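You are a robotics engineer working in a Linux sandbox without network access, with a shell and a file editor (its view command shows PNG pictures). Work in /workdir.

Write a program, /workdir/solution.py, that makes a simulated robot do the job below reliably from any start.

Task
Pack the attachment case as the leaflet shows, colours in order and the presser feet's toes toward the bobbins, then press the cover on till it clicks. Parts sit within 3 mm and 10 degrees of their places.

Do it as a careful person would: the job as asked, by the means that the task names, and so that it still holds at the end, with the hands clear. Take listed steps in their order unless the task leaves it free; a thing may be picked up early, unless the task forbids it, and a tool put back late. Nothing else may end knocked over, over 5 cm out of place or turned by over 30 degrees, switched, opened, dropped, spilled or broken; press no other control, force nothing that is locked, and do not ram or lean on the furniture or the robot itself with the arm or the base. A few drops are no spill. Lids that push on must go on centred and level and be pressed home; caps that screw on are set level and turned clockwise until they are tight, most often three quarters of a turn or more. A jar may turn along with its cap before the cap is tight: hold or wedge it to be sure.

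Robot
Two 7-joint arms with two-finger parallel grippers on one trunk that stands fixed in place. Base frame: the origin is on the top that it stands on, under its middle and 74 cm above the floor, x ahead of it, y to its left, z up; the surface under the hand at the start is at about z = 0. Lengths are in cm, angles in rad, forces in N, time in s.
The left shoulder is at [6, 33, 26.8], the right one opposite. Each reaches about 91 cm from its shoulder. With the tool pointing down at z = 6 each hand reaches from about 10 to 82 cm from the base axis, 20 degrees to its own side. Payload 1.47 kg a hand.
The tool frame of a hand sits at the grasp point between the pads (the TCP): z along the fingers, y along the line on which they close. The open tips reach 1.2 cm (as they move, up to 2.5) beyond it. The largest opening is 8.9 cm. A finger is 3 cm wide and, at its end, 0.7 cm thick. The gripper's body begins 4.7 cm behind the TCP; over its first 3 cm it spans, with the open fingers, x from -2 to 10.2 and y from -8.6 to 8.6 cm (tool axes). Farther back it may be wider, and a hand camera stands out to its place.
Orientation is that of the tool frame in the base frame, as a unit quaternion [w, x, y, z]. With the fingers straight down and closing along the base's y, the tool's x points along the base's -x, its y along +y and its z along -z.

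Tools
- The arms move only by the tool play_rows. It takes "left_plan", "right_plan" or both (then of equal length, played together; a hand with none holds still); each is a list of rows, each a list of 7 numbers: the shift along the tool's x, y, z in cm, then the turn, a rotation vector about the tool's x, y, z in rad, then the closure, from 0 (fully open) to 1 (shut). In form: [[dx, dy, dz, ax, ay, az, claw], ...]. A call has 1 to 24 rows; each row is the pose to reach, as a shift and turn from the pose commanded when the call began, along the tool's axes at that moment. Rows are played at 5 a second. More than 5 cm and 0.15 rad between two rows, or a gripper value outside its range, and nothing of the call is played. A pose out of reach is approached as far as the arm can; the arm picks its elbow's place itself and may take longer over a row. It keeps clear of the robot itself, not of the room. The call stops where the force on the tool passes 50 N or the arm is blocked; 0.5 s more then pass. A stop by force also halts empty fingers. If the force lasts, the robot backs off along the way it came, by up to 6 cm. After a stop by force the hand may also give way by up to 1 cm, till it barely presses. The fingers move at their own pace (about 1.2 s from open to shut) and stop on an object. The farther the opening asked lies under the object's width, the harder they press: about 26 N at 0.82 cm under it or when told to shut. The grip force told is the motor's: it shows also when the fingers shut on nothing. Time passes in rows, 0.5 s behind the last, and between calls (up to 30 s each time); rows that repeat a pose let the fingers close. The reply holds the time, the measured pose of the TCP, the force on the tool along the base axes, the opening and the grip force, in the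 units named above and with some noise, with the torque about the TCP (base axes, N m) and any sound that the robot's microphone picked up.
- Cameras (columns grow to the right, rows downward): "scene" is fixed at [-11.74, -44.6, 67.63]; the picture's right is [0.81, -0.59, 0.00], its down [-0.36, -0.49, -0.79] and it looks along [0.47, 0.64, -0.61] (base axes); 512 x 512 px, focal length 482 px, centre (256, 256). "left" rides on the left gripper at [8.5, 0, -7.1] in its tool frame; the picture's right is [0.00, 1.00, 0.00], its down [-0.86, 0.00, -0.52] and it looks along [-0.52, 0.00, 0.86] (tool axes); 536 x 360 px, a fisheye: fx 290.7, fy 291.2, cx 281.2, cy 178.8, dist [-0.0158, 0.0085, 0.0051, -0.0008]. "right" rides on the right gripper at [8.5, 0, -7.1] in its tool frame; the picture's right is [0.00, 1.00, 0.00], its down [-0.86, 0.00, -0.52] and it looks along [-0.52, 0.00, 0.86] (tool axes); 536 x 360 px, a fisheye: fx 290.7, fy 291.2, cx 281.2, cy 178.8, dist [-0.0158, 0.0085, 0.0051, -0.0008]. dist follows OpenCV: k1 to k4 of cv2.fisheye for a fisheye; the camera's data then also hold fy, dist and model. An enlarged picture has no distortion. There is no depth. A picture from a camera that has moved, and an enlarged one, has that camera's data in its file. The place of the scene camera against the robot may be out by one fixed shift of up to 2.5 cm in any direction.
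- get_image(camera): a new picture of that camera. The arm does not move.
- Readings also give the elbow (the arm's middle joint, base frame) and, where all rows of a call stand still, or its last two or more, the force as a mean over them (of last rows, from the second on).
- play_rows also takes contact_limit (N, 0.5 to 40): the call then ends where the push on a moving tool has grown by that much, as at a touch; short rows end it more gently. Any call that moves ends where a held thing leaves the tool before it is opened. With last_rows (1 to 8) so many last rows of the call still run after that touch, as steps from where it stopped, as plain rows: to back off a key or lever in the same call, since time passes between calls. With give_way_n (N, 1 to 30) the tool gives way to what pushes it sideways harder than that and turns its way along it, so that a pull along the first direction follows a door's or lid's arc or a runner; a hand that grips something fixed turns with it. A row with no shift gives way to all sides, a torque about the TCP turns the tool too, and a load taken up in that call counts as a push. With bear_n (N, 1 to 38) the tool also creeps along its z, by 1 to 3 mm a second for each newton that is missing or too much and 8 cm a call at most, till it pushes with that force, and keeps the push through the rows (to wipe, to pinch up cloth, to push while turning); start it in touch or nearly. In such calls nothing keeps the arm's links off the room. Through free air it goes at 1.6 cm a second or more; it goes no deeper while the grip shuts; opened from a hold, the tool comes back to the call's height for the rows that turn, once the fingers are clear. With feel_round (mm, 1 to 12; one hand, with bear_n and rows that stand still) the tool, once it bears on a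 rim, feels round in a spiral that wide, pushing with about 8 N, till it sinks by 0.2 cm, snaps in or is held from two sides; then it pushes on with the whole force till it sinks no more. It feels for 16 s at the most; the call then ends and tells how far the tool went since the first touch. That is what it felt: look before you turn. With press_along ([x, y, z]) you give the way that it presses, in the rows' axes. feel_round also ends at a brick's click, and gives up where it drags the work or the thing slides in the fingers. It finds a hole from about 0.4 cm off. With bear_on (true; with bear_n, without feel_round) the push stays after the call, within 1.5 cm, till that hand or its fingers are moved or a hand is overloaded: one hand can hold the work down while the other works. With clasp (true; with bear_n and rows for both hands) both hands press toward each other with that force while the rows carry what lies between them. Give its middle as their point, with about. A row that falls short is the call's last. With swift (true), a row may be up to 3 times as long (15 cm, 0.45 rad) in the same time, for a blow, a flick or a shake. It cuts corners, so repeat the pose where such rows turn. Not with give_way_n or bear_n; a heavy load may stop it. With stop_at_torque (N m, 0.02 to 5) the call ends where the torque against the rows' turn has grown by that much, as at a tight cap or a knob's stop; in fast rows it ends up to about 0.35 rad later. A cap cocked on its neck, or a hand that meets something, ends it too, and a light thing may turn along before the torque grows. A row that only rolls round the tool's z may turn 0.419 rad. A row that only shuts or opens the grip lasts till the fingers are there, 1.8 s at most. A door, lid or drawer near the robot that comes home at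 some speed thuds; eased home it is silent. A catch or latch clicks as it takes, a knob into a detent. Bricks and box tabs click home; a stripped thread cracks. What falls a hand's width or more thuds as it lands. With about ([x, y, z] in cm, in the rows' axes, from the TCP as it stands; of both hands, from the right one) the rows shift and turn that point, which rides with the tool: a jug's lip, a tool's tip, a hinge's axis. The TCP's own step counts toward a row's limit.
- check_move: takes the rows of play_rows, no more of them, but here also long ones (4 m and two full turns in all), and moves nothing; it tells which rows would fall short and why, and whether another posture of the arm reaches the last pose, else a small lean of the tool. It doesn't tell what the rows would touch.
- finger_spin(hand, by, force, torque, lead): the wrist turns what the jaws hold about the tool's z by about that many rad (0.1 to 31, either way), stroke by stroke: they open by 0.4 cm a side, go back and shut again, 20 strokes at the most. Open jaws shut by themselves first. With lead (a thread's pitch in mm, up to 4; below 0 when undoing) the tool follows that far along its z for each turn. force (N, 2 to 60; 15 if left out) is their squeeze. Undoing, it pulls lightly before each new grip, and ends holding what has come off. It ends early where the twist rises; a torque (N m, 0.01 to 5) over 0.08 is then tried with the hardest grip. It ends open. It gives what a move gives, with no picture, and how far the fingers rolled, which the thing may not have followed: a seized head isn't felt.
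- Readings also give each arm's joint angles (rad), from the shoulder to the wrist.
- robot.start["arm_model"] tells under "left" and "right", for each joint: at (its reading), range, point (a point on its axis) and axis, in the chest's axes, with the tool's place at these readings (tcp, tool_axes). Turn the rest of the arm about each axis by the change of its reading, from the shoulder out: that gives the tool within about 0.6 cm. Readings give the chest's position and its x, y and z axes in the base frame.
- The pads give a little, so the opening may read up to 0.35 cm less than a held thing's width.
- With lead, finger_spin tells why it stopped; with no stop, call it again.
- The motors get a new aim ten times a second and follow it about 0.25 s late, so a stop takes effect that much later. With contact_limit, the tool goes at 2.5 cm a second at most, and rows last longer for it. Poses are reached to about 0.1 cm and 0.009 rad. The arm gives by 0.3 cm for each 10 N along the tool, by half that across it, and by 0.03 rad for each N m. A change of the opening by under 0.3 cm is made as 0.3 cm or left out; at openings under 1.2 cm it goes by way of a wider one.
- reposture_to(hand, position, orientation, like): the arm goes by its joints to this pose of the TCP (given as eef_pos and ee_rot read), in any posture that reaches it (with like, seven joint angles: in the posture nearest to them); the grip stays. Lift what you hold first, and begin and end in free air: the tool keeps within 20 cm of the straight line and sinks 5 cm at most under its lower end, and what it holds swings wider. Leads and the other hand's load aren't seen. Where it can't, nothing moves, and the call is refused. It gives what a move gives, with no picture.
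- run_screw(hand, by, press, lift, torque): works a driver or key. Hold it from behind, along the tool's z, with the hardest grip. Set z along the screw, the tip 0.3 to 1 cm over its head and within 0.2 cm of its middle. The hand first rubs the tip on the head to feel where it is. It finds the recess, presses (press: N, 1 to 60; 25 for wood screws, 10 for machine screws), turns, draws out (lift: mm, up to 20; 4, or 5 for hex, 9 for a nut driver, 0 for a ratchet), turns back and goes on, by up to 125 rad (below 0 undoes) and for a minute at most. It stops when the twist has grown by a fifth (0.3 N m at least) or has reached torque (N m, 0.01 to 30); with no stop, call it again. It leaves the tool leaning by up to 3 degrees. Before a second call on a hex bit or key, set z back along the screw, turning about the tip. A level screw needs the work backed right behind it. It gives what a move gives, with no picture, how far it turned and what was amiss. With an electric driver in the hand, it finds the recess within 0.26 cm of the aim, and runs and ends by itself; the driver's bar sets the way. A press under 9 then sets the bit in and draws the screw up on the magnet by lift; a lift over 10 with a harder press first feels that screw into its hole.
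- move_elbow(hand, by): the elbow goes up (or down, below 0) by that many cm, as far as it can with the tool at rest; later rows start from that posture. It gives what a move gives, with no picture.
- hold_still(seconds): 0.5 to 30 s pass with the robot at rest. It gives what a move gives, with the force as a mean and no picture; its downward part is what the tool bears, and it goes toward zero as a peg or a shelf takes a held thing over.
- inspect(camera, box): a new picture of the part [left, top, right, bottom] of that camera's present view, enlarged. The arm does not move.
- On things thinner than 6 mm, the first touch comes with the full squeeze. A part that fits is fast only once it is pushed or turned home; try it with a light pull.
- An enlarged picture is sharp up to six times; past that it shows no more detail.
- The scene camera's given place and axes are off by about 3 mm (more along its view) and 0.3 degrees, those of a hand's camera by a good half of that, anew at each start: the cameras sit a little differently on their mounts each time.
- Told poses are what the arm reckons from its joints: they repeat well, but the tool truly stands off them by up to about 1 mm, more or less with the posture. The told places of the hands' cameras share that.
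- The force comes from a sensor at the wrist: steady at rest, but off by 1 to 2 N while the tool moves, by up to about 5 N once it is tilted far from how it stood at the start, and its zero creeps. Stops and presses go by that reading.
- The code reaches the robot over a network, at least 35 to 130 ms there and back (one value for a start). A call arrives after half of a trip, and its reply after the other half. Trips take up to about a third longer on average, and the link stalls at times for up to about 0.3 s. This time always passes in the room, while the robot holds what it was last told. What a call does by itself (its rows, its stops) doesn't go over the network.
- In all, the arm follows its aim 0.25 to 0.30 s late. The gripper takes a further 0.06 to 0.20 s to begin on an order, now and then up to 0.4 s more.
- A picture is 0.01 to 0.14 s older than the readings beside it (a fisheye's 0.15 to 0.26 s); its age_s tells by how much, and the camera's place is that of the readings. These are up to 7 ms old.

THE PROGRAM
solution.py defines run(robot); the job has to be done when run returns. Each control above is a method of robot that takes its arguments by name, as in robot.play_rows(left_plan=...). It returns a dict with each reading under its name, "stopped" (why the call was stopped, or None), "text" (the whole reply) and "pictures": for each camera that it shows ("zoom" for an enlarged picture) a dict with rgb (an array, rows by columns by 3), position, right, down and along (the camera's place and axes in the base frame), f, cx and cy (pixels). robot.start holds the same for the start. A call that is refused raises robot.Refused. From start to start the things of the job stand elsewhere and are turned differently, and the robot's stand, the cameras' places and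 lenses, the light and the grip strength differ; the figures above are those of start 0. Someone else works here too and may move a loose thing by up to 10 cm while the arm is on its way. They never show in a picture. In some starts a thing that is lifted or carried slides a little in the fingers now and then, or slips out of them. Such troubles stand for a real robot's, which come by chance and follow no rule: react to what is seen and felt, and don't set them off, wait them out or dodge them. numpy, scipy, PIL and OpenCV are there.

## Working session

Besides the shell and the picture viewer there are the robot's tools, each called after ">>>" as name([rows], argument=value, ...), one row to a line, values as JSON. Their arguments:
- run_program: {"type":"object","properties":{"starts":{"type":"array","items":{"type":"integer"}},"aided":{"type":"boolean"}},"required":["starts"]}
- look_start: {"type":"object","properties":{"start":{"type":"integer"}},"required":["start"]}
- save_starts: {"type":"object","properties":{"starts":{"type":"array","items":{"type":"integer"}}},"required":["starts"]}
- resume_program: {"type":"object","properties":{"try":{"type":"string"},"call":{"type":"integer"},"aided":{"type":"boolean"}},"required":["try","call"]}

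Start 0 reads:
time: 0.0
left_eef_pos: [40.44, 22.52, 28.81]
left_ee_rot: [0.0, 0.0, 1.0, 0.0]
left_contact_force: [0.0, 0.0, 0.0]
left_ft_torque: [0.0, 0.0, 0.0]
left_finger_gap: 8.87
left_grip_force: 0.2
left_joint angles: [0.649, -0.424, -0.297, 2.26, -0.126, 1.29, -2.73]
left_elbow: [0.99, 38.72, 55.62]
right_eef_pos: [41.22, -21.04, 25.91]
right_ee_rot: [0.0, 0.0, 1.0, 0.0]
right_contact_force: [0.0, 0.0, 0.0]
right_ft_torque: [0.0, 0.0, 0.0]
right_finger_gap: 8.87
right_grip_force: 0.1
right_joint angles: [1.379, -0.588, -0.867, 2.279, -0.456, 1.299, -2.409]
right_elbow: [7.4, -47.01, 53.1]
chest position: [-0.01, -0.0, 26.81]
chest axes: [[1.0, 0.0, 0.0], [0.0, 1.0, 0.0], [0.0, 0.0, 1.0]]
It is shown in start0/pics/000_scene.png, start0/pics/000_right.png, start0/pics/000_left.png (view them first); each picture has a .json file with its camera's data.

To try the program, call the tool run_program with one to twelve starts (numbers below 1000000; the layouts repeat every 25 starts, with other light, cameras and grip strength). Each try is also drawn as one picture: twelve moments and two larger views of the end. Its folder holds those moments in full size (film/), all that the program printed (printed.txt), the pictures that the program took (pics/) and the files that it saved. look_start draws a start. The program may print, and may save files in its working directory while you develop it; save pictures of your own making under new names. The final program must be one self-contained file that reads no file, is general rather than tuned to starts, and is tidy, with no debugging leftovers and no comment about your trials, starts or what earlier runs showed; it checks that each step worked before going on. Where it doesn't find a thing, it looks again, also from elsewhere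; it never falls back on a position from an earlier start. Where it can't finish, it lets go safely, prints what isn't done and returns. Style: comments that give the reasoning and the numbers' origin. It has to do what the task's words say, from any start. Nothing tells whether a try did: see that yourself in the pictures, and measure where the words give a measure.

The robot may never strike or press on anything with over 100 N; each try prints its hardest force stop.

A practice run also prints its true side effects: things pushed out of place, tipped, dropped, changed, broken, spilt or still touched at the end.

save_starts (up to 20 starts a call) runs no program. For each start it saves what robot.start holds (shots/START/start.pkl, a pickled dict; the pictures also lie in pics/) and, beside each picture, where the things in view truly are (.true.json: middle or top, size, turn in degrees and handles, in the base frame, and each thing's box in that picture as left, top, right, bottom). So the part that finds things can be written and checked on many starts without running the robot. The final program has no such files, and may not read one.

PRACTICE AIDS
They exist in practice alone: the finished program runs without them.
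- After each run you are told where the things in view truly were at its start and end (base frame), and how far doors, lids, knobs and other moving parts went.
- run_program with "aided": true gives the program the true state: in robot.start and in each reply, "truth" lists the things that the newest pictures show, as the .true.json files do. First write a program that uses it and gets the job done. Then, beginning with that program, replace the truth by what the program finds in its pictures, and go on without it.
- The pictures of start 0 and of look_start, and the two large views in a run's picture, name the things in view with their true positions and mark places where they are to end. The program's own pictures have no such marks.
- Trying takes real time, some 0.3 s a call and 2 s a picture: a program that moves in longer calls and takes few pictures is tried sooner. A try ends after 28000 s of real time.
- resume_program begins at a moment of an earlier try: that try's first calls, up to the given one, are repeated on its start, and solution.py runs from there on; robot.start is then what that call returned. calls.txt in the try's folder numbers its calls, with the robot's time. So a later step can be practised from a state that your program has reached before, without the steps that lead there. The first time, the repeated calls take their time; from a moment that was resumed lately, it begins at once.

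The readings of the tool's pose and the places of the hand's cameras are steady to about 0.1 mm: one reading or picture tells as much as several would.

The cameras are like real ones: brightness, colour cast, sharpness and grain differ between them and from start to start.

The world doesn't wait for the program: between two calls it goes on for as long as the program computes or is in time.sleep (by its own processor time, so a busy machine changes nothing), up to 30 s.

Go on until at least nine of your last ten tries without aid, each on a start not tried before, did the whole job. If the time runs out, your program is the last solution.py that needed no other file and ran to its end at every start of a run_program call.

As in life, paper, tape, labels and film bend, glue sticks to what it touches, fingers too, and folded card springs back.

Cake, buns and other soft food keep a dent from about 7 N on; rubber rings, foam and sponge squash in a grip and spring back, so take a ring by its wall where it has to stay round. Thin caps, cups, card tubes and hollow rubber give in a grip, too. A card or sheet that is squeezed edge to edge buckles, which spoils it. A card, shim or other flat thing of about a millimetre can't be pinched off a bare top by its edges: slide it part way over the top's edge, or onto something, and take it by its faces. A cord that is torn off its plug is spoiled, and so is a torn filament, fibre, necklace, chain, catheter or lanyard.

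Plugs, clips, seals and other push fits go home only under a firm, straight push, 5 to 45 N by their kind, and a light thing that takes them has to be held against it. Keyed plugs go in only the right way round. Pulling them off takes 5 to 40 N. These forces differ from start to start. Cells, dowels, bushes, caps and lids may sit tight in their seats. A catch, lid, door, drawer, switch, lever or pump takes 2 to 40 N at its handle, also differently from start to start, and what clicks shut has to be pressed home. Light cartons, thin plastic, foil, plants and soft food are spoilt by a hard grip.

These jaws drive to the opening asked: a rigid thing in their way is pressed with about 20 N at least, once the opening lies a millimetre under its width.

```bash
cd /workdir; ls -laR . | head -50; cat start0/pics/*.json; nproc; free -g; python3 -c "import cv2, numpy, scipy; print(cv2.__version__, numpy.__version__, scipy.__version__)"
```

```text
.:
total 16
drwxr-xr-x  4 agent agent 4096 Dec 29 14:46 .
drwxr-xr-x 22 root  root  4096 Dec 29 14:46 ..
drwxr-xr-x  2 agent agent 4096 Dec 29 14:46 pics
drwxr-xr-x  3 agent agent 4096 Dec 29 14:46 start0

./pics:
total 8
drwxr-xr-x 2 agent agent 4096 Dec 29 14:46 .
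drwxr-xr-x 4 agent agent 4096 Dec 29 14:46 ..

./start0:
total 12
drwxr-xr-x 3 agent agent 4096 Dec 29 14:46 .
drwxr-xr-x 4 agent agent 4096 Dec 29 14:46 ..
drwxr-xr-x 2 agent agent 4096 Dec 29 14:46 pics

./start0/pics:
total 916
drwxr-xr-x 2 agent agent   4096 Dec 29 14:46 .
drwxr-xr-x 3 agent agent   4096 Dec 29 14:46 ..
-rw-r--r-- 1 agent agent    271 Jan  1  1970 000_left.json
-rw-r--r-- 1 agent agent 277516 Jan  1  1970 000_left.png
-rw-r--r-- 1 agent agent    268 Jan  1  1970 000_right.json
-rw-r--r-- 1 agent agent 265102 Jan  1  1970 000_right.png
-rw-r--r-- 1 agent agent    194 Jan  1  1970 000_scene.json
-rw-r--r-- 1 agent agent 372611 Jan  1  1970 000_scene.png
{"position": [31.89, 22.47, 35.92], "right": [-0.0012, 1.0, -0.0009], "down": [0.8562, 0.0015, 0.5166], "along": [0.5166, -0.0001, -0.8562], "f": 290.7, "cx": 281.2, "cy": 178.8, "fy": 291.2, "dist": [-0.0158, 0.0085, 0.0051, -0.0008], "model": "fisheye", "age_s": 0.188}{"position": [32.66, -21.07, 32.92], "right": [-0.0017, 1.0, -0.0], "down": [0.8561, 0.0014, 0.5168], "along": [0.5168, 0.0008, -0.8561], "f": 290.7, "cx": 281.2, "cy": 178.8, "fy": 291.2, "dist": [-0.0158, 0.0085, 0.0051, -0.0008], "model": "fisheye", "age_s": 0.214}{"position": [-11.74, -44.6, 67.63], "right": [0.8063, -0.5915, 0.0], "down": [-0.362, -0.4935, -0.7908], "along": [0.4678, 0.6377, -0.612], "f": 482.5, "cx": 256.0, "cy": 256.0, "age_s": 0.136}2
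               total        used        free      shared  buff/cache   available
Mem:               3           0           3           0           0           3
Swap:              0           0           0
4.12.0 2.3.5 1.16.1
```

View /workdir/start0/pics/000_scene.png

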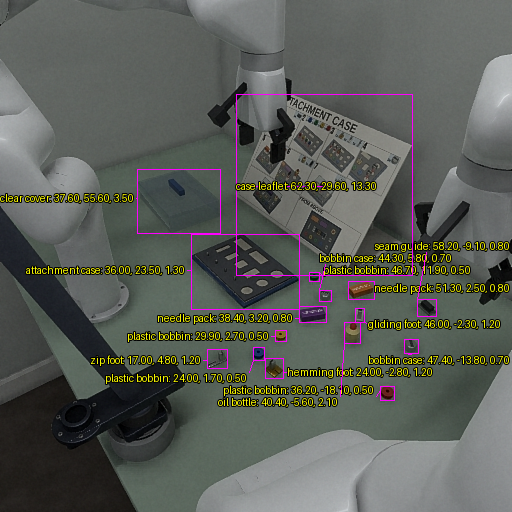

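View /workdir/start0/pics/000_right.png

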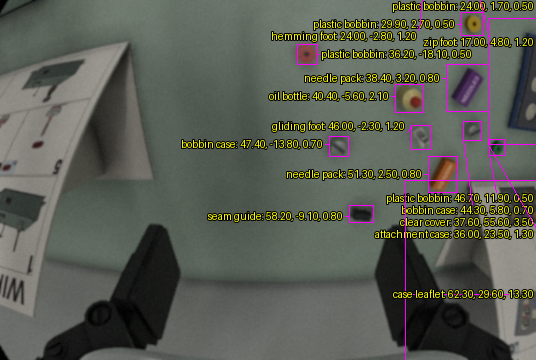

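View /workdir/start0/pics/000_left.png

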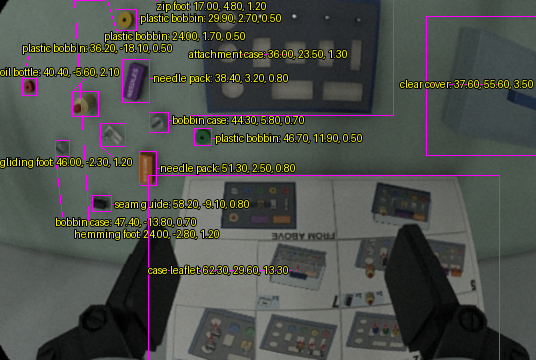

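>>> save_starts(starts=[0,1,2,3,4,5,6,7,8,9,10,11,12,13,14,15,16,17,18,19])

```text
shots/0: start.pkl, pics/000_scene.true.json, pics/000_right.true.json, pics/000_left.true.json
shots/1: start.pkl, pics/000_scene.true.json, pics/000_right.true.json, pics/000_left.true.json
shots/2: start.pkl, pics/000_scene.true.json, pics/000_right.true.json, pics/000_left.true.json
shots/3: start.pkl, pics/000_scene.true.json, pics/000_right.true.json, pics/000_left.true.json
shots/4: start.pkl, pics/000_scene.true.json, pics/000_right.true.json, pics/000_left.true.json
shots/5: start.pkl, pics/000_scene.true.json, pics/000_right.true.json, pics/000_left.true.json
shots/6: start.pkl, pics/000_scene.true.json, pics/000_right.true.json, pics/000_left.true.json
shots/7: start.pkl, pics/000_scene.true.json, pics/000_right.true.json, pics/000_left.true.json
shots/8: start.pkl, pics/000_scene.true.json, pics/000_right.true.json, pics/000_left.true.json
shots/9: start.pkl, pics/000_scene.true.json, pics/000_right.true.json, pics/000_left.true.json
shots/10: start.pkl, pics/000_scene.true.json, pics/000_right.true.json, pics/000_left.true.json
shots/11: start.pkl, pics/000_scene.true.json, pics/000_right.true.json, pics/000_left.true.json
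shots/12: start.pkl, pics/000_scene.true.json, pics/000_right.true.json, pics/000_left.true.json
shots/13: start.pkl, pics/000_scene.true.json, pics/000_right.true.json, pics/000_left.true.json
shots/14: start.pkl, pics/000_scene.true.json, pics/000_right.true.json, pics/000_left.true.json
shots/15: start.pkl, pics/000_scene.true.json, pics/000_right.true.json, pics/000_left.true.json
shots/16: start.pkl, pics/000_scene.true.json, pics/000_right.true.json, pics/000_left.true.json
shots/17: start.pkl, pics/000_scene.true.json, pics/000_right.true.json, pics/000_left.true.json
shots/18: start.pkl, pics/000_scene.true.json, pics/000_right.true.json, pics/000_left.true.json
shots/19: start.pkl, pics/000_scene.true.json, pics/000_right.true.json, pics/000_left.true.json
```

>>> save_starts(starts=[20,21,22,23,24])

```text
shots/20: start.pkl, pics/000_scene.true.json, pics/000_right.true.json, pics/000_left.true.json
shots/21: start.pkl, pics/000_scene.true.json, pics/000_right.true.json, pics/000_left.true.json
shots/22: start.pkl, pics/000_scene.true.json, pics/000_right.true.json, pics/000_left.true.json
shots/23: start.pkl, pics/000_scene.true.json, pics/000_right.true.json, pics/000_left.true.json
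shots/24: start.pkl, pics/000_scene.true.json, pics/000_right.true.json, pics/000_left.true.json
```

```bash
cd /workdir; ls -R shots/0; cat shots/0/pics/000_scene.true.json; echo; python3 -c "
import pickle
s=pickle.load(open('shots/0/start.pkl','rb'))
for k,v in s.items():
    if k=='pictures':
        for c,p in v.items(): print(c,{kk:(vv if kk!='rgb' else vv.shape) for kk,vv in p.items()})
    else: print(k,repr(v))
"
```

```text
shots/0:
pics
start.pkl

shots/0/pics:
000_left.json
000_left.png
000_left.true.json
000_right.json
000_right.png
000_right.true.json
000_scene.json
000_scene.png
000_scene.true.json
{"time_s": 0.0, "things": [{"name": "plastic bobbin", "centre": [36.2, -18.1, 0.5], "size": [2.1, 2.1, 0.9], "yaw": 48.0, "tilt": 0, "foot_top_z": [0.0, 0.9], "box": [380, 386, 394, 400]}, {"name": "plastic bobbin", "centre": [29.9, 2.7, 0.5], "size": [2.1, 2.1, 0.9], "yaw": 133.0, "tilt": 0, "foot_top_z": [0.0, 0.9], "box": [275, 330, 286, 341]}, {"name": "plastic bobbin", "centre": [46.7, 11.9, 0.5], "size": [2.1, 2.1, 0.9], "yaw": -155.0, "tilt": 0, "foot_top_z": [0.0, 0.9], "box": [309, 272, 319, 281]}, {"name": "plastic bobbin", "centre": [24.0, 1.7, 0.5], "size": [2.1, 2.1, 0.9], "yaw": 100.0, "tilt": 0, "foot_top_z": [0.0, 0.9], "box": [253, 347, 264, 360]}, {"name": "bobbin case", "centre": [44.3, 5.8, 0.7], "size": [2.3, 2.3, 1.4], "yaw": 122.0, "tilt": 0, "foot_top_z": [0.0, 1.4], "box": [319, 290, 331, 301]}, {"name": "bobbin case", "centre": [47.4, -13.8, 0.7], "size": [2.3, 2.3, 1.4], "yaw": -128.0, "tilt": 0, "foot_top_z": [0.0, 1.4], "box": [404, 339, 418, 353]}, {"name": "zip foot", "centre": [17.0, 4.8, 1.2], "size": [1.1, 3.6, 2.4], "yaw": -97.0, "tilt": 0, "foot_top_z": [0.0, 2.4], "box": [207, 349, 227, 368]}, {"name": "gliding foot", "centre":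 [46.0, -2.3, 1.2], "size": [1.6, 3.0, 2.4], "yaw": 130.0, "tilt": 0, "foot_top_z": [0.0, 2.4], "box": [355, 308, 364, 322]}, {"name": "hemming foot", "centre": [24.0, -2.8, 1.2], "size": [2.2, 2.5, 2.4], "yaw": 7.0, "tilt": 0, "foot_top_z": [0.0, 2.4], "box": [265, 358, 283, 378]}, {"name": "needle pack", "centre": [51.3, 2.5, 0.8], "size": [4.8, 2.2, 1.5], "yaw": -14.0, "tilt": 0, "foot_top_z": [0.0, 1.5], "box": [348, 281, 374, 299]}, {"name": "needle pack", "centre": [38.4, 3.2, 0.8], "size": [4.8, 2.2, 1.5], "yaw": 155.0, "tilt": 0, "foot_top_z": [0.0, 1.5], "box": [299, 306, 326, 322]}, {"name": "oil bottle", "centre": [40.4, -5.6, 2.1], "size": [2.6, 2.6, 4.2], "yaw": -32.0, "tilt": 0, "foot_top_z": [0.0, 4.2], "box": [344, 322, 360, 343]}, {"name": "seam guide", "centre": [58.2, -9.1, 0.8], "size": [1.9, 3.4, 1.6], "yaw": -10.0, "tilt": 0, "foot_top_z": [0.0, 1.6], "box": [417, 299, 436, 316]}, {"name": "clear cover", "centre": [37.6, 55.6, 3.5], "size": [20.4, 14.0, 6.9], "yaw": -94.0, "tilt": 0, "foot_top_z": [0.0, 6.9], "box": [137, 169, 220, 233]}, {"name": "attachment case", "centre": [36.0, 23.5, 1.3], "size": [21.0, 14.6, 2.5], "yaw": -90.0, "tilt": 0, "foot_top_z": [0.0, 2.5], "box": [191, 234, 299, 309]}, {"name": "case leaflet", "centre": [62.3, 29.6, 13.3], "size": [42.0, 19.3, 26.5], "yaw": -90.0, "tilt": 0, "foot_top_z": [0.0, 26.5], "box": [236, 94, 412, 275]}]}
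stopped None
text 'time: 0.0\nleft_eef_pos: [40.44, 22.52, 28.81]\nleft_ee_rot: [0.0, 0.0, 1.0, 0.0]\nleft_contact_force: [0.0, 0.0, 0.0]\nleft_ft_torque: [0.0, 0.0, 0.0]\nleft_finger_gap: 8.87\nleft_grip_force: 0.2\nleft_joint angles: [0.649, -0.424, -0.297, 2.26, -0.126, 1.29, -2.73]\nleft_elbow: [0.99, 38.72, 55.62]\nright_eef_pos: [41.22, -21.04, 25.91]\nright_ee_rot: [0.0, 0.0, 1.0, 0.0]\nright_contact_force: [0.0, 0.0, 0.0]\nright_ft_torque: [0.0, 0.0, 0.0]\nright_finger_gap: 8.87\nright_grip_force: 0.1\nright_joint angles: [1.379, -0.588, -0.867, 2.279, -0.456, 1.299, -2.409]\nright_elbow: [7.4, -47.01, 53.1]\nchest position: [-0.01, -0.0, 26.81]\nchest axes: [[1.0, 0.0, 0.0], [0.0, 1.0, 0.0], [0.0, 0.0, 1.0]]'
time 0.0
left_eef_pos [40.44, 22.52, 28.81]
left_ee_rot [0.0, 0.0, 1.0, 0.0]
left_contact_force [0.0, 0.0, 0.0]
left_ft_torque [0.0, 0.0, 0.0]
left_finger_gap 8.87
left_grip_force 0.2
left_joint angles [0.649, -0.424, -0.297, 2.26, -0.126, 1.29, -2.73]
left_elbow [0.99, 38.72, 55.62]
right_eef_pos [41.22, -21.04, 25.91]
right_ee_rot [0.0, 0.0, 1.0, 0.0]
right_contact_force [0.0, 0.0, 0.0]
right_ft_torque [0.0, 0.0, 0.0]
right_finger_gap 8.87
right_grip_force 0.1
right_joint angles [1.379, -0.588, -0.867, 2.279, -0.456, 1.299, -2.409]
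right_elbow [7.4, -47.01, 53.1]
chest position [-0.01, -0.0, 26.81]
chest axes [[1.0, 0.0, 0.0], [0.0, 1.0, 0.0], [0.0, 0.0, 1.0]]
scene {'position': array([-11.74, -44.6 ,  67.63]), 'right': array([ 0.8063, -0.5915,  0.    ]), 'down': array([-0.362 , -0.4935, -0.7908]), 'along': array([ 0.4678,  0.6377, -0.612 ]), 'f': 482.5, 'cx': 256.0, 'cy': 256.0, 'age_s': 0.136, 'rgb': (512, 512, 3)}
right {'position': array([ 32.66, -21.07,  32.92]), 'right': array([-0.0017,  1.    , -0.    ]), 'down': array([0.8561, 0.0014, 0.5168]), 'along': array([ 5.168e-01,  8.000e-04, -8.561e-01]), 'f': 290.7, 'cx': 281.2, 'cy': 178.8, 'fy': 291.2, 'dist': array([-0.0158,  0.0085,  0.0051, -0.0008]), 'model': 'fisheye', 'age_s': 0.214, 'rgb': (360, 536, 3)}
left {'position': array([31.89, 22.47, 35.92]), 'right': array([-1.2e-03,  1.0e+00, -9.0e-04]), 'down': array([0.8562, 0.0015, 0.5166]), 'along': array([ 5.166e-01, -1.000e-04, -8.562e-01]), 'f': 290.7, 'cx': 281.2, 'cy': 178.8, 'fy': 291.2, 'dist': array([-0.0158,  0.0085,  0.0051, -0.0008]), 'model': 'fisheye', 'age_s': 0.188, 'rgb': (360, 536, 3)}
arm_model {'left': {'at': [0.64926, -0.42377, -0.29653, 2.26003, -0.12531, 1.29032, -2.729], 'range': [[-3.05433, 3.05433], [-2.02458, 2.05949], [-3.05433, 3.05433], [-0.05236, 3.15905], [-3.05433, 3.05433], [-1.65806, 3.10669], [-3.05433, 3.05433]], 'point': [[6.0, 33.0, 0.0], [6.0, 33.0, 0.0], [-3.6, 40.28, 26.71], [0.98, 38.74, 28.78], [33.47, 25.58, 26.7], [33.47, 25.58, 26.7], [40.44, 22.53, 17.01]], 'axis': [[0.0, 0.0, -1.0], [0.6046, 0.7966, 0.0], [0.3275, -0.2486, -0.9116], [0.366, 0.9228, -0.1201], [-0.8805, 0.3852, 0.2763], [0.4008, 0.9162, 0.0001], [-0.0005, 0.0001, 1.0]], 'slides': [False, False, False, False, False, False, False], 'tcp': [40.44, 22.53, 2.03], 'tool_axes': [[-1.0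, -0.0002, -0.0005], [-0.0002, 1.0, -0.0001], [0.0005, -0.0001, -1.0]]}, 'right': {'at': [1.37846, -0.58853, -0.86708, 2.2787, -0.45483, 1.29852, -2.40873], 'range': [[-3.05433, 3.05433], [-2.02458, 2.05949], [-3.05433, 3.05433], [-0.05236, 3.15905], [-3.05433, 3.05433], [-1.65806, 3.10669], [-3.05433, 3.05433]], 'point': [[6.0, -33.0, 0.0], [6.0, -33.0, 0.0], [2.89, -48.96, 24.37], [7.36, -46.96, 26.26], [35.54, -26.15, 23.79], [35.54, -26.15, 23.79], [41.19, -21.06, 14.1]], 'axis': [[0.0, 0.0, 1.0], [-0.9816, 0.1912, 0.0], [-0.1061, -0.5449, 0.8318], [-0.5138, 0.7462, 0.4232], [0.7157, 0.6449, -0.268], [-0.6694, 0.7429, -0.0001], [0.0008, 0.0006, -1.0]], 'slides': [False, False, False, False, False, False, False], 'tcp': [41.2, -21.05, -0.88], 'tool_axes': [[-1.0, -0.0005, -0.0008], [-0.0005, 1.0, 0.0006], [0.0008, 0.0006, -1.0]]}}
```

```bash
cd /workdir; mkdir -p v; cat > mont.py <<'E'
import pickle,sys,numpy as np,cv2
def load(s): return pickle.load(open(f'shots/{s}/start.pkl','rb'))
for k in range(0,25,9):
    ims=[load(s)['pictures']['scene']['rgb'] for s in range(k,min(k+9,25))]
    while len(ims)<9: ims.append(np.zeros_like(ims[0]))
    m=np.vstack([np.hstack(ims[i*3:i*3+3]) for i in range(3)])
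    cv2.imwrite(f'v/scenes{k}.png',m[...,::-1])
E
python3 mont.py; python3 - <<'E'
import json
for s in range(25):
    T={}
    th=[]
    for c in ['scene','left','right']:
        for t in json.load(open(f'/workdir/shots/{s}/pics/000_{c}.true.json'))['things']:
            k=(t['name'],tuple(t['centre']))
            T[k]=t
    print('---',s,len(T))
    print('; '.join(f"{t['name']} {t['centre'][0]},{t['centre'][1]} {t['yaw']:.0f}" for t in T.values()))
E
```

```text
--- 0 16
plastic bobbin 36.2,-18.1 48; plastic bobbin 29.9,2.7 133; plastic bobbin 46.7,11.9 -155; plastic bobbin 24.0,1.7 100; bobbin case 44.3,5.8 122; bobbin case 47.4,-13.8 -128; zip foot 17.0,4.8 -97; gliding foot 46.0,-2.3 130; hemming foot 24.0,-2.8 7; needle pack 51.3,2.5 -14; needle pack 38.4,3.2 155; oil bottle 40.4,-5.6 -32; seam guide 58.2,-9.1 -10; clear cover 37.6,55.6 -94; attachment case 36.0,23.5 -90; case leaflet 62.3,29.6 -90
--- 1 16
plastic bobbin 12.0,14.7 -16; plastic bobbin 42.0,-3.8 59; plastic bobbin 20.0,16.1 -100; plastic bobbin 47.8,19.9 -148; bobbin case 41.6,-13.8 -113; bobbin case 18.3,-12.7 -23; zip foot 59.0,4.2 -93; gliding foot 29.4,-6.0 90; hemming foot 48.7,-12.0 22; needle pack 39.7,3.7 95; needle pack 59.8,-2.9 -37; oil bottle 48.3,36.5 -155; seam guide 54.5,-16.1 -164; clear cover 26.1,51.5 66; attachment case 36.0,23.5 -90; case leaflet 61.9,27.5 -90
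--- 2 16
plastic bobbin 38.4,-17.7 54; plastic bobbin 46.5,2.9 -109; plastic bobbin 46.7,-7.3 -4; plastic bobbin 28.1,-2.8 155; bobbin case 43.5,-18.8 61; bobbin case 18.2,12.1 -58; zip foot 24.1,5.8 -164; gliding foot 43.2,8.6 -145; hemming foot 36.2,-5.1 -29; needle pack 15.7,6.0 152; needle pack 27.8,-19.4 -168; oil bottle 23.0,-10.2 140; seam guide 56.6,-7.7 135; clear cover 32.0,61.5 -6; case leaflet 60.6,25.4 -91; attachment case 36.0,23.5 -90
--- 3 16
plastic bobbin 9.2,-19.4 35; plastic bobbin 36.8,-36.1 25; plastic bobbin 40.6,-55.4 -89; plastic bobbin 54.4,-36.9 -165; bobbin case 19.3,-41.0 99; bobbin case 40.0,-44.4 173; zip foot 31.5,-38.8 -19; gliding foot 22.7,-34.6 -65; hemming foot 49.5,-34.7 -122; needle pack 33.6,-29.1 101; needle pack 18.7,-2.3 -136; oil bottle 14.6,-21.0 -59; seam guide 25.5,-50.9 -115; clear cover 20.0,14.5 23; case leaflet 52.8,-6.6 -83; attachment case 31.0,-11.5 -90
--- 4 16
plastic bobbin 33.9,-25.1 24; plastic bobbin 12.7,4.4 -13; plastic bobbin 25.8,-3.2 74; plastic bobbin 21.1,-9.1 165; bobbin case 38.6,-0.5 42; bobbin case 13.8,9.4 -132; zip foot 44.4,2.8 -2; gliding foot 43.7,24.9 -29; hemming foot 41.0,-9.5 -149; needle pack 48.7,-12.9 -1; needle pack 40.1,-23.6 -35; oil bottle 26.6,-10.7 95; seam guide 56.2,-4.4 -111; clear cover 30.4,47.4 42; case leaflet 56.9,22.5 -90; attachment case 31.0,18.5 -90
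--- 5 16
plastic bobbin 36.0,9.6 -140; plastic bobbin 20.2,-8.5 111; plastic bobbin 12.1,16.9 -33; plastic bobbin 19.4,-14.1 -69; bobbin case 22.6,4.1 -24; bobbin case 12.3,-7.6 -60; zip foot 46.0,-6.2 56; gliding foot 27.9,-12.0 78; hemming foot 14.5,4.5 -55; needle pack 51.8,-11.1 46; needle pack 41.5,0.5 145; oil bottle 44.1,-18.0 164; seam guide 52.2,1.1 157; clear cover 18.0,56.0 24; case leaflet 56.4,31.2 -85; attachment case 31.0,23.5 -90
--- 6 16
plastic bobbin 20.5,-29.7 -63; plastic bobbin 43.0,-11.9 -100; plastic bobbin 40.8,-19.8 74; plastic bobbin 47.4,-14.5 -74; bobbin case 37.6,-9.7 -4; bobbin case 24.0,-21.1 65; zip foot 9.8,-4.4 -120; gliding foot 14.4,-14.1 -160; hemming foot 35.8,-23.2 -85; needle pack 30.9,-17.4 173; needle pack 38.1,9.8 113; oil bottle 8.1,-17.4 43; seam guide 32.1,-7.3 -75; clear cover 27.3,43.9 -179; case leaflet 51.9,12.5 -90; winder leaflet 32.9,-75.0 -90
--- 7 16
plastic bobbin 25.2,23.4 85; plastic bobbin 48.7,-14.5 -10; plastic bobbin 19.1,20.6 42; plastic bobbin 24.1,10.7 81; bobbin case 32.1,0.4 -168; bobbin case 29.5,-13.4 93; zip foot 19.3,-8.8 73; gliding foot 63.5,5.7 18; hemming foot 25.1,-5.3 176; needle pack 44.2,7.3 69; needle pack 10.9,9.3 63; oil bottle 18.8,25.3 -78; seam guide 63.3,-13.7 3; clear cover 29.0,50.5 -104; attachment case 36.0,23.5 -90; case leaflet 60.3,32.5 -85
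--- 8 16
plastic bobbin 43.7,-12.5 -18; plastic bobbin 28.9,3.1 -113; plastic bobbin 42.9,12.2 -128; plastic bobbin 51.7,-6.0 -72; bobbin case 44.1,1.2 -83; bobbin case 45.9,-7.1 112; zip foot 54.4,-19.4 178; gliding foot 37.3,33.3 171; hemming foot 57.0,-12.6 -172; needle pack 29.5,-4.5 178; needle pack 20.2,-7.0 131; oil bottle 40.4,-4.4 -87; seam guide 43.0,-17.2 120; clear cover 32.2,49.7 138; case leaflet 56.9,22.5 -90; attachment case 31.0,18.5 -90
--- 9 16
plastic bobbin 30.6,-41.2 -51; plastic bobbin 37.7,-3.1 -25; plastic bobbin 14.8,-40.0 151; plastic bobbin 2.8,-12.7 163; bobbin case 33.9,-16.6 23; bobbin case 10.1,-9.7 3; zip foot 40.9,-30.9 -124; gliding foot 37.7,-12.0 -131; hemming foot 8.6,-17.1 -14; needle pack 29.4,-29.7 162; needle pack 16.0,-12.3 163; oil bottle 48.8,-32.5 160; seam guide 26.8,-18.2 -166; clear cover 28.2,29.0 163; case leaflet 52.4,7.2 -89; attachment case 26.0,3.5 -90
--- 10 16
plastic bobbin 31.0,1.0 -104; plastic bobbin 32.0,5.3 -160; plastic bobbin 37.1,37.9 65; plastic bobbin 21.3,22.6 -83; bobbin case 15.2,2.4 13; bobbin case 21.0,-3.5 45; zip foot 61.0,-12.2 80; gliding foot 48.1,21.6 -5; hemming foot 17.4,18.1 -138; needle pack 31.5,-6.6 36; needle pack 43.5,7.8 -50; oil bottle 55.4,-4.1 -169; seam guide 17.8,11.4 -45; clear cover 26.4,54.3 -145; case leaflet 61.7,24.4 -93; attachment case 36.0,23.5 -90
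--- 11 16
plastic bobbin 45.5,0.2 54; plastic bobbin 47.1,16.0 -118; plastic bobbin 52.0,-2.0 -94; plastic bobbin 61.5,-4.1 35; bobbin case 30.7,8.6 44; bobbin case 39.0,-12.9 -116; zip foot 41.0,1.9 -23; gliding foot 39.6,-18.3 118; hemming foot 26.4,-9.2 -67; needle pack 30.2,-15.4 -11; needle pack 68.1,-4.8 -76; oil bottle 45.8,7.2 -144; seam guide 21.1,7.6 -171; clear cover 25.3,51.6 43; attachment case 36.0,23.5 -90; case leaflet 62.5,32.1 -91
--- 12 16
plastic bobbin 11.5,4.4 -3; plastic bobbin 38.0,4.0 49; plastic bobbin 32.4,-16.3 -135; plastic bobbin 38.6,-31.1 -132; bobbin case 26.7,-33.1 82; bobbin case 37.3,22.7 -63; zip foot 29.9,-11.0 175; gliding foot 20.8,-3.1 -148; hemming foot 25.4,-1.5 10; needle pack 28.1,-27.5 23; needle pack 51.0,-18.3 170; oil bottle 22.2,-8.8 78; seam guide 38.6,-11.0 96; clear cover 23.0,38.9 108; case leaflet 52.6,16.8 -92; winder leaflet 32.9,-70.0 -90
--- 13 16
plastic bobbin 48.0,-7.3 162; plastic bobbin 17.5,3.8 -122; plastic bobbin 38.4,-28.2 7; plastic bobbin 9.8,-3.5 162; bobbin case 53.1,-16.6 155; bobbin case 27.5,-4.1 145; zip foot 31.9,-11.3 -2; gliding foot 45.8,-0.3 70; hemming foot 22.5,-4.9 170; needle pack 35.5,-2.8 142; needle pack 23.8,-17.9 74; oil bottle 17.6,8.1 0; seam guide 15.3,14.4 19; clear cover 24.1,46.0 -49; case leaflet 55.0,25.2 -83; attachment case 31.0,18.5 -90
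--- 14 16
plastic bobbin 26.2,-3.0 -59; plastic bobbin 37.0,-18.6 60; plastic bobbin 20.5,-4.9 140; plastic bobbin 30.5,-12.4 10; bobbin case 41.3,-9.5 -73; bobbin case 56.5,-7.5 53; zip foot 5.3,23.2 69; gliding foot 42.6,-0.6 -142; hemming foot 49.0,-12.5 20; needle pack 52.6,0.6 78; needle pack 35.6,-0.6 -40; oil bottle 22.5,1.8 34; seam guide 24.2,-13.6 -3; clear cover 20.5,50.8 -50; case leaflet 51.5,32.5 -86; attachment case 26.0,23.5 -90
--- 15 16
plastic bobbin 43.2,-17.5 134; plastic bobbin 31.9,-3.1 -164; plastic bobbin 15.5,4.2 -33; plastic bobbin 23.9,6.9 150; bobbin case 38.4,7.5 86; bobbin case 48.7,13.4 97; zip foot 20.7,-3.9 137; gliding foot 49.1,35.1 73; hemming foot 46.9,6.6 -1; needle pack 33.3,4.8 98; needle pack 49.6,-10.4 -46; oil bottle 14.3,16.4 176; seam guide 60.1,-10.9 127; clear cover 27.5,52.3 -44; case leaflet 63.2,25.4 -90; attachment case 36.0,23.5 -90
--- 16 16
plastic bobbin 38.5,-10.8 128; plastic bobbin 50.3,-7.5 -37; plastic bobbin 49.5,-20.7 -88; plastic bobbin 25.1,-7.8 -136; bobbin case 36.7,-16.3 68; bobbin case 8.1,-14.2 77; zip foot 47.5,-13.0 -58; gliding foot 42.1,26.3 -176; hemming foot 31.3,-19.4 -155; needle pack 42.6,20.0 110; needle pack 30.8,2.1 5; oil bottle 32.1,-7.9 177; seam guide 16.7,-9.4 -142; clear cover 25.0,46.6 -57; case leaflet 57.8,19.6 -91; attachment case 31.0,18.5 -90
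--- 17 16
plastic bobbin 61.8,4.6 64; plastic bobbin 43.1,4.4 94; plastic bobbin 34.0,7.6 152; plastic bobbin 38.4,6.0 -26; bobbin case 36.1,-15.9 -17; bobbin case 21.4,-16.6 -138; zip foot 39.4,0.2 -107; gliding foot 45.4,9.9 -72; hemming foot 55.8,2.2 98; needle pack 45.2,-15.9 121; needle pack 22.7,-5.3 -29; oil bottle 50.8,-11.2 42; seam guide 21.8,12.2 -140; clear cover 25.5,51.2 -131; case leaflet 62.0,34.1 -89; attachment case 36.0,23.5 -90
--- 18 16
plastic bobbin 46.0,-4.3 -85; plastic bobbin 25.6,-8.4 131; plastic bobbin 32.7,4.2 -164; plastic bobbin 22.7,6.4 150; bobbin case 54.4,-10.4 -119; bobbin case 31.1,-19.0 -13; zip foot 35.6,-10.9 106; gliding foot 66.3,-13.3 -144; hemming foot 49.7,3.2 85; needle pack 39.6,5.7 122; needle pack 27.4,-2.4 180; oil bottle 47.1,15.3 -169; seam guide 15.9,-3.9 150; clear cover 26.4,50.7 69; attachment case 36.0,23.5 -90; case leaflet 62.3,29.4 -91
--- 19 16
plastic bobbin 41.0,-5.5 170; plastic bobbin 56.4,-9.7 -25; plastic bobbin 20.1,-19.0 67; plastic bobbin 19.8,15.1 -111; bobbin case 46.8,-2.5 -96; bobbin case 12.8,12.6 52; zip foot 48.0,-18.1 171; gliding foot 30.0,-8.3 95; hemming foot 41.9,1.0 89; needle pack 32.6,0.6 21; needle pack 8.4,4.6 -112; oil bottle 20.4,8.6 13; seam guide 27.7,35.9 152; clear cover 28.1,53.2 -62; case leaflet 56.6,25.3 -90; attachment case 31.0,18.5 -90
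--- 20 16
plastic bobbin 43.2,-1.8 105; plastic bobbin 41.3,-21.1 96; plastic bobbin 22.1,9.0 -126; plastic bobbin 48.7,4.4 145; bobbin case 62.7,-16.8 -156; bobbin case 47.9,16.6 17; zip foot 38.9,-12.6 0; gliding foot 48.5,-0.7 112; hemming foot 53.6,-24.2 -44; needle pack 26.0,-13.8 -151; needle pack 60.1,-8.6 -100; oil bottle 32.8,-8.8 32; seam guide 47.5,27.6 -179; clear cover 25.0,47.9 126; attachment case 36.0,18.5 -90; case leaflet 62.2,24.2 -89
--- 21 16
plastic bobbin 21.9,-19.1 105; plastic bobbin 44.2,-30.4 74; plastic bobbin 64.3,-44.0 113; plastic bobbin 15.5,-28.7 -155; bobbin case 38.6,-64.5 -13; bobbin case 20.8,-49.8 99; zip foot 47.9,-25.8 -123; gliding foot 24.5,-9.3 138; hemming foot 28.6,-35.0 123; needle pack 40.4,-57.6 64; needle pack 32.9,-41.3 -10; oil bottle 50.5,-31.7 -31; seam guide 38.3,-33.5 127; clear cover 19.9,7.2 11; case leaflet 57.3,-0.3 -84; attachment case 36.0,-16.5 -90
--- 22 16
plastic bobbin 25.5,14.6 -100; plastic bobbin 22.6,19.5 -33; plastic bobbin 21.2,-18.9 -125; plastic bobbin 34.3,6.6 -56; bobbin case 62.6,-6.8 -16; bobbin case 32.5,-4.6 78; zip foot 58.9,-18.3 -49; gliding foot 56.4,-6.3 166; hemming foot 44.1,-12.6 170; needle pack 47.1,-1.1 175; needle pack 51.6,-7.7 -59; oil bottle 22.7,-6.6 -32; seam guide 41.5,3.3 163; clear cover 22.8,49.2 41; case leaflet 61.2,23.4 -86; attachment case 36.0,23.5 -90
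--- 23 16
plastic bobbin 23.6,-57.3 -33; plastic bobbin 62.9,-42.1 154; plastic bobbin 23.9,-52.8 -74; plastic bobbin 35.4,-37.4 -176; bobbin case 40.4,-45.7 140; bobbin case 64.0,-37.1 89; zip foot 41.7,-33.8 51; gliding foot 45.2,-46.0 -142; hemming foot 33.5,-48.5 13; needle pack 57.5,-43.0 -179; needle pack 21.3,-29.0 151; oil bottle 40.4,-2.2 -32; seam guide 50.6,-35.7 -133; clear cover 18.1,9.8 15; case leaflet 60.2,-7.6 -90; attachment case 36.0,-16.5 -90
--- 24 16
plastic bobbin 40.0,-15.1 -138; plastic bobbin 15.0,-4.5 -113; plastic bobbin 37.5,5.7 -63; plastic bobbin 17.2,-29.2 63; bobbin case 36.3,-9.4 -103; bobbin case 26.8,-23.6 0; zip foot 32.1,-33.8 172; gliding foot 38.1,-21.4 -64; hemming foot 29.4,-6.5 -35; needle pack 23.3,-12.5 -120; needle pack 7.9,-2.4 -65; oil bottle 25.3,-37.8 132; seam guide 10.7,6.4 140; clear cover 29.1,37.3 115; case leaflet 52.4,11.9 -91; attachment case 26.0,8.5 -90
```

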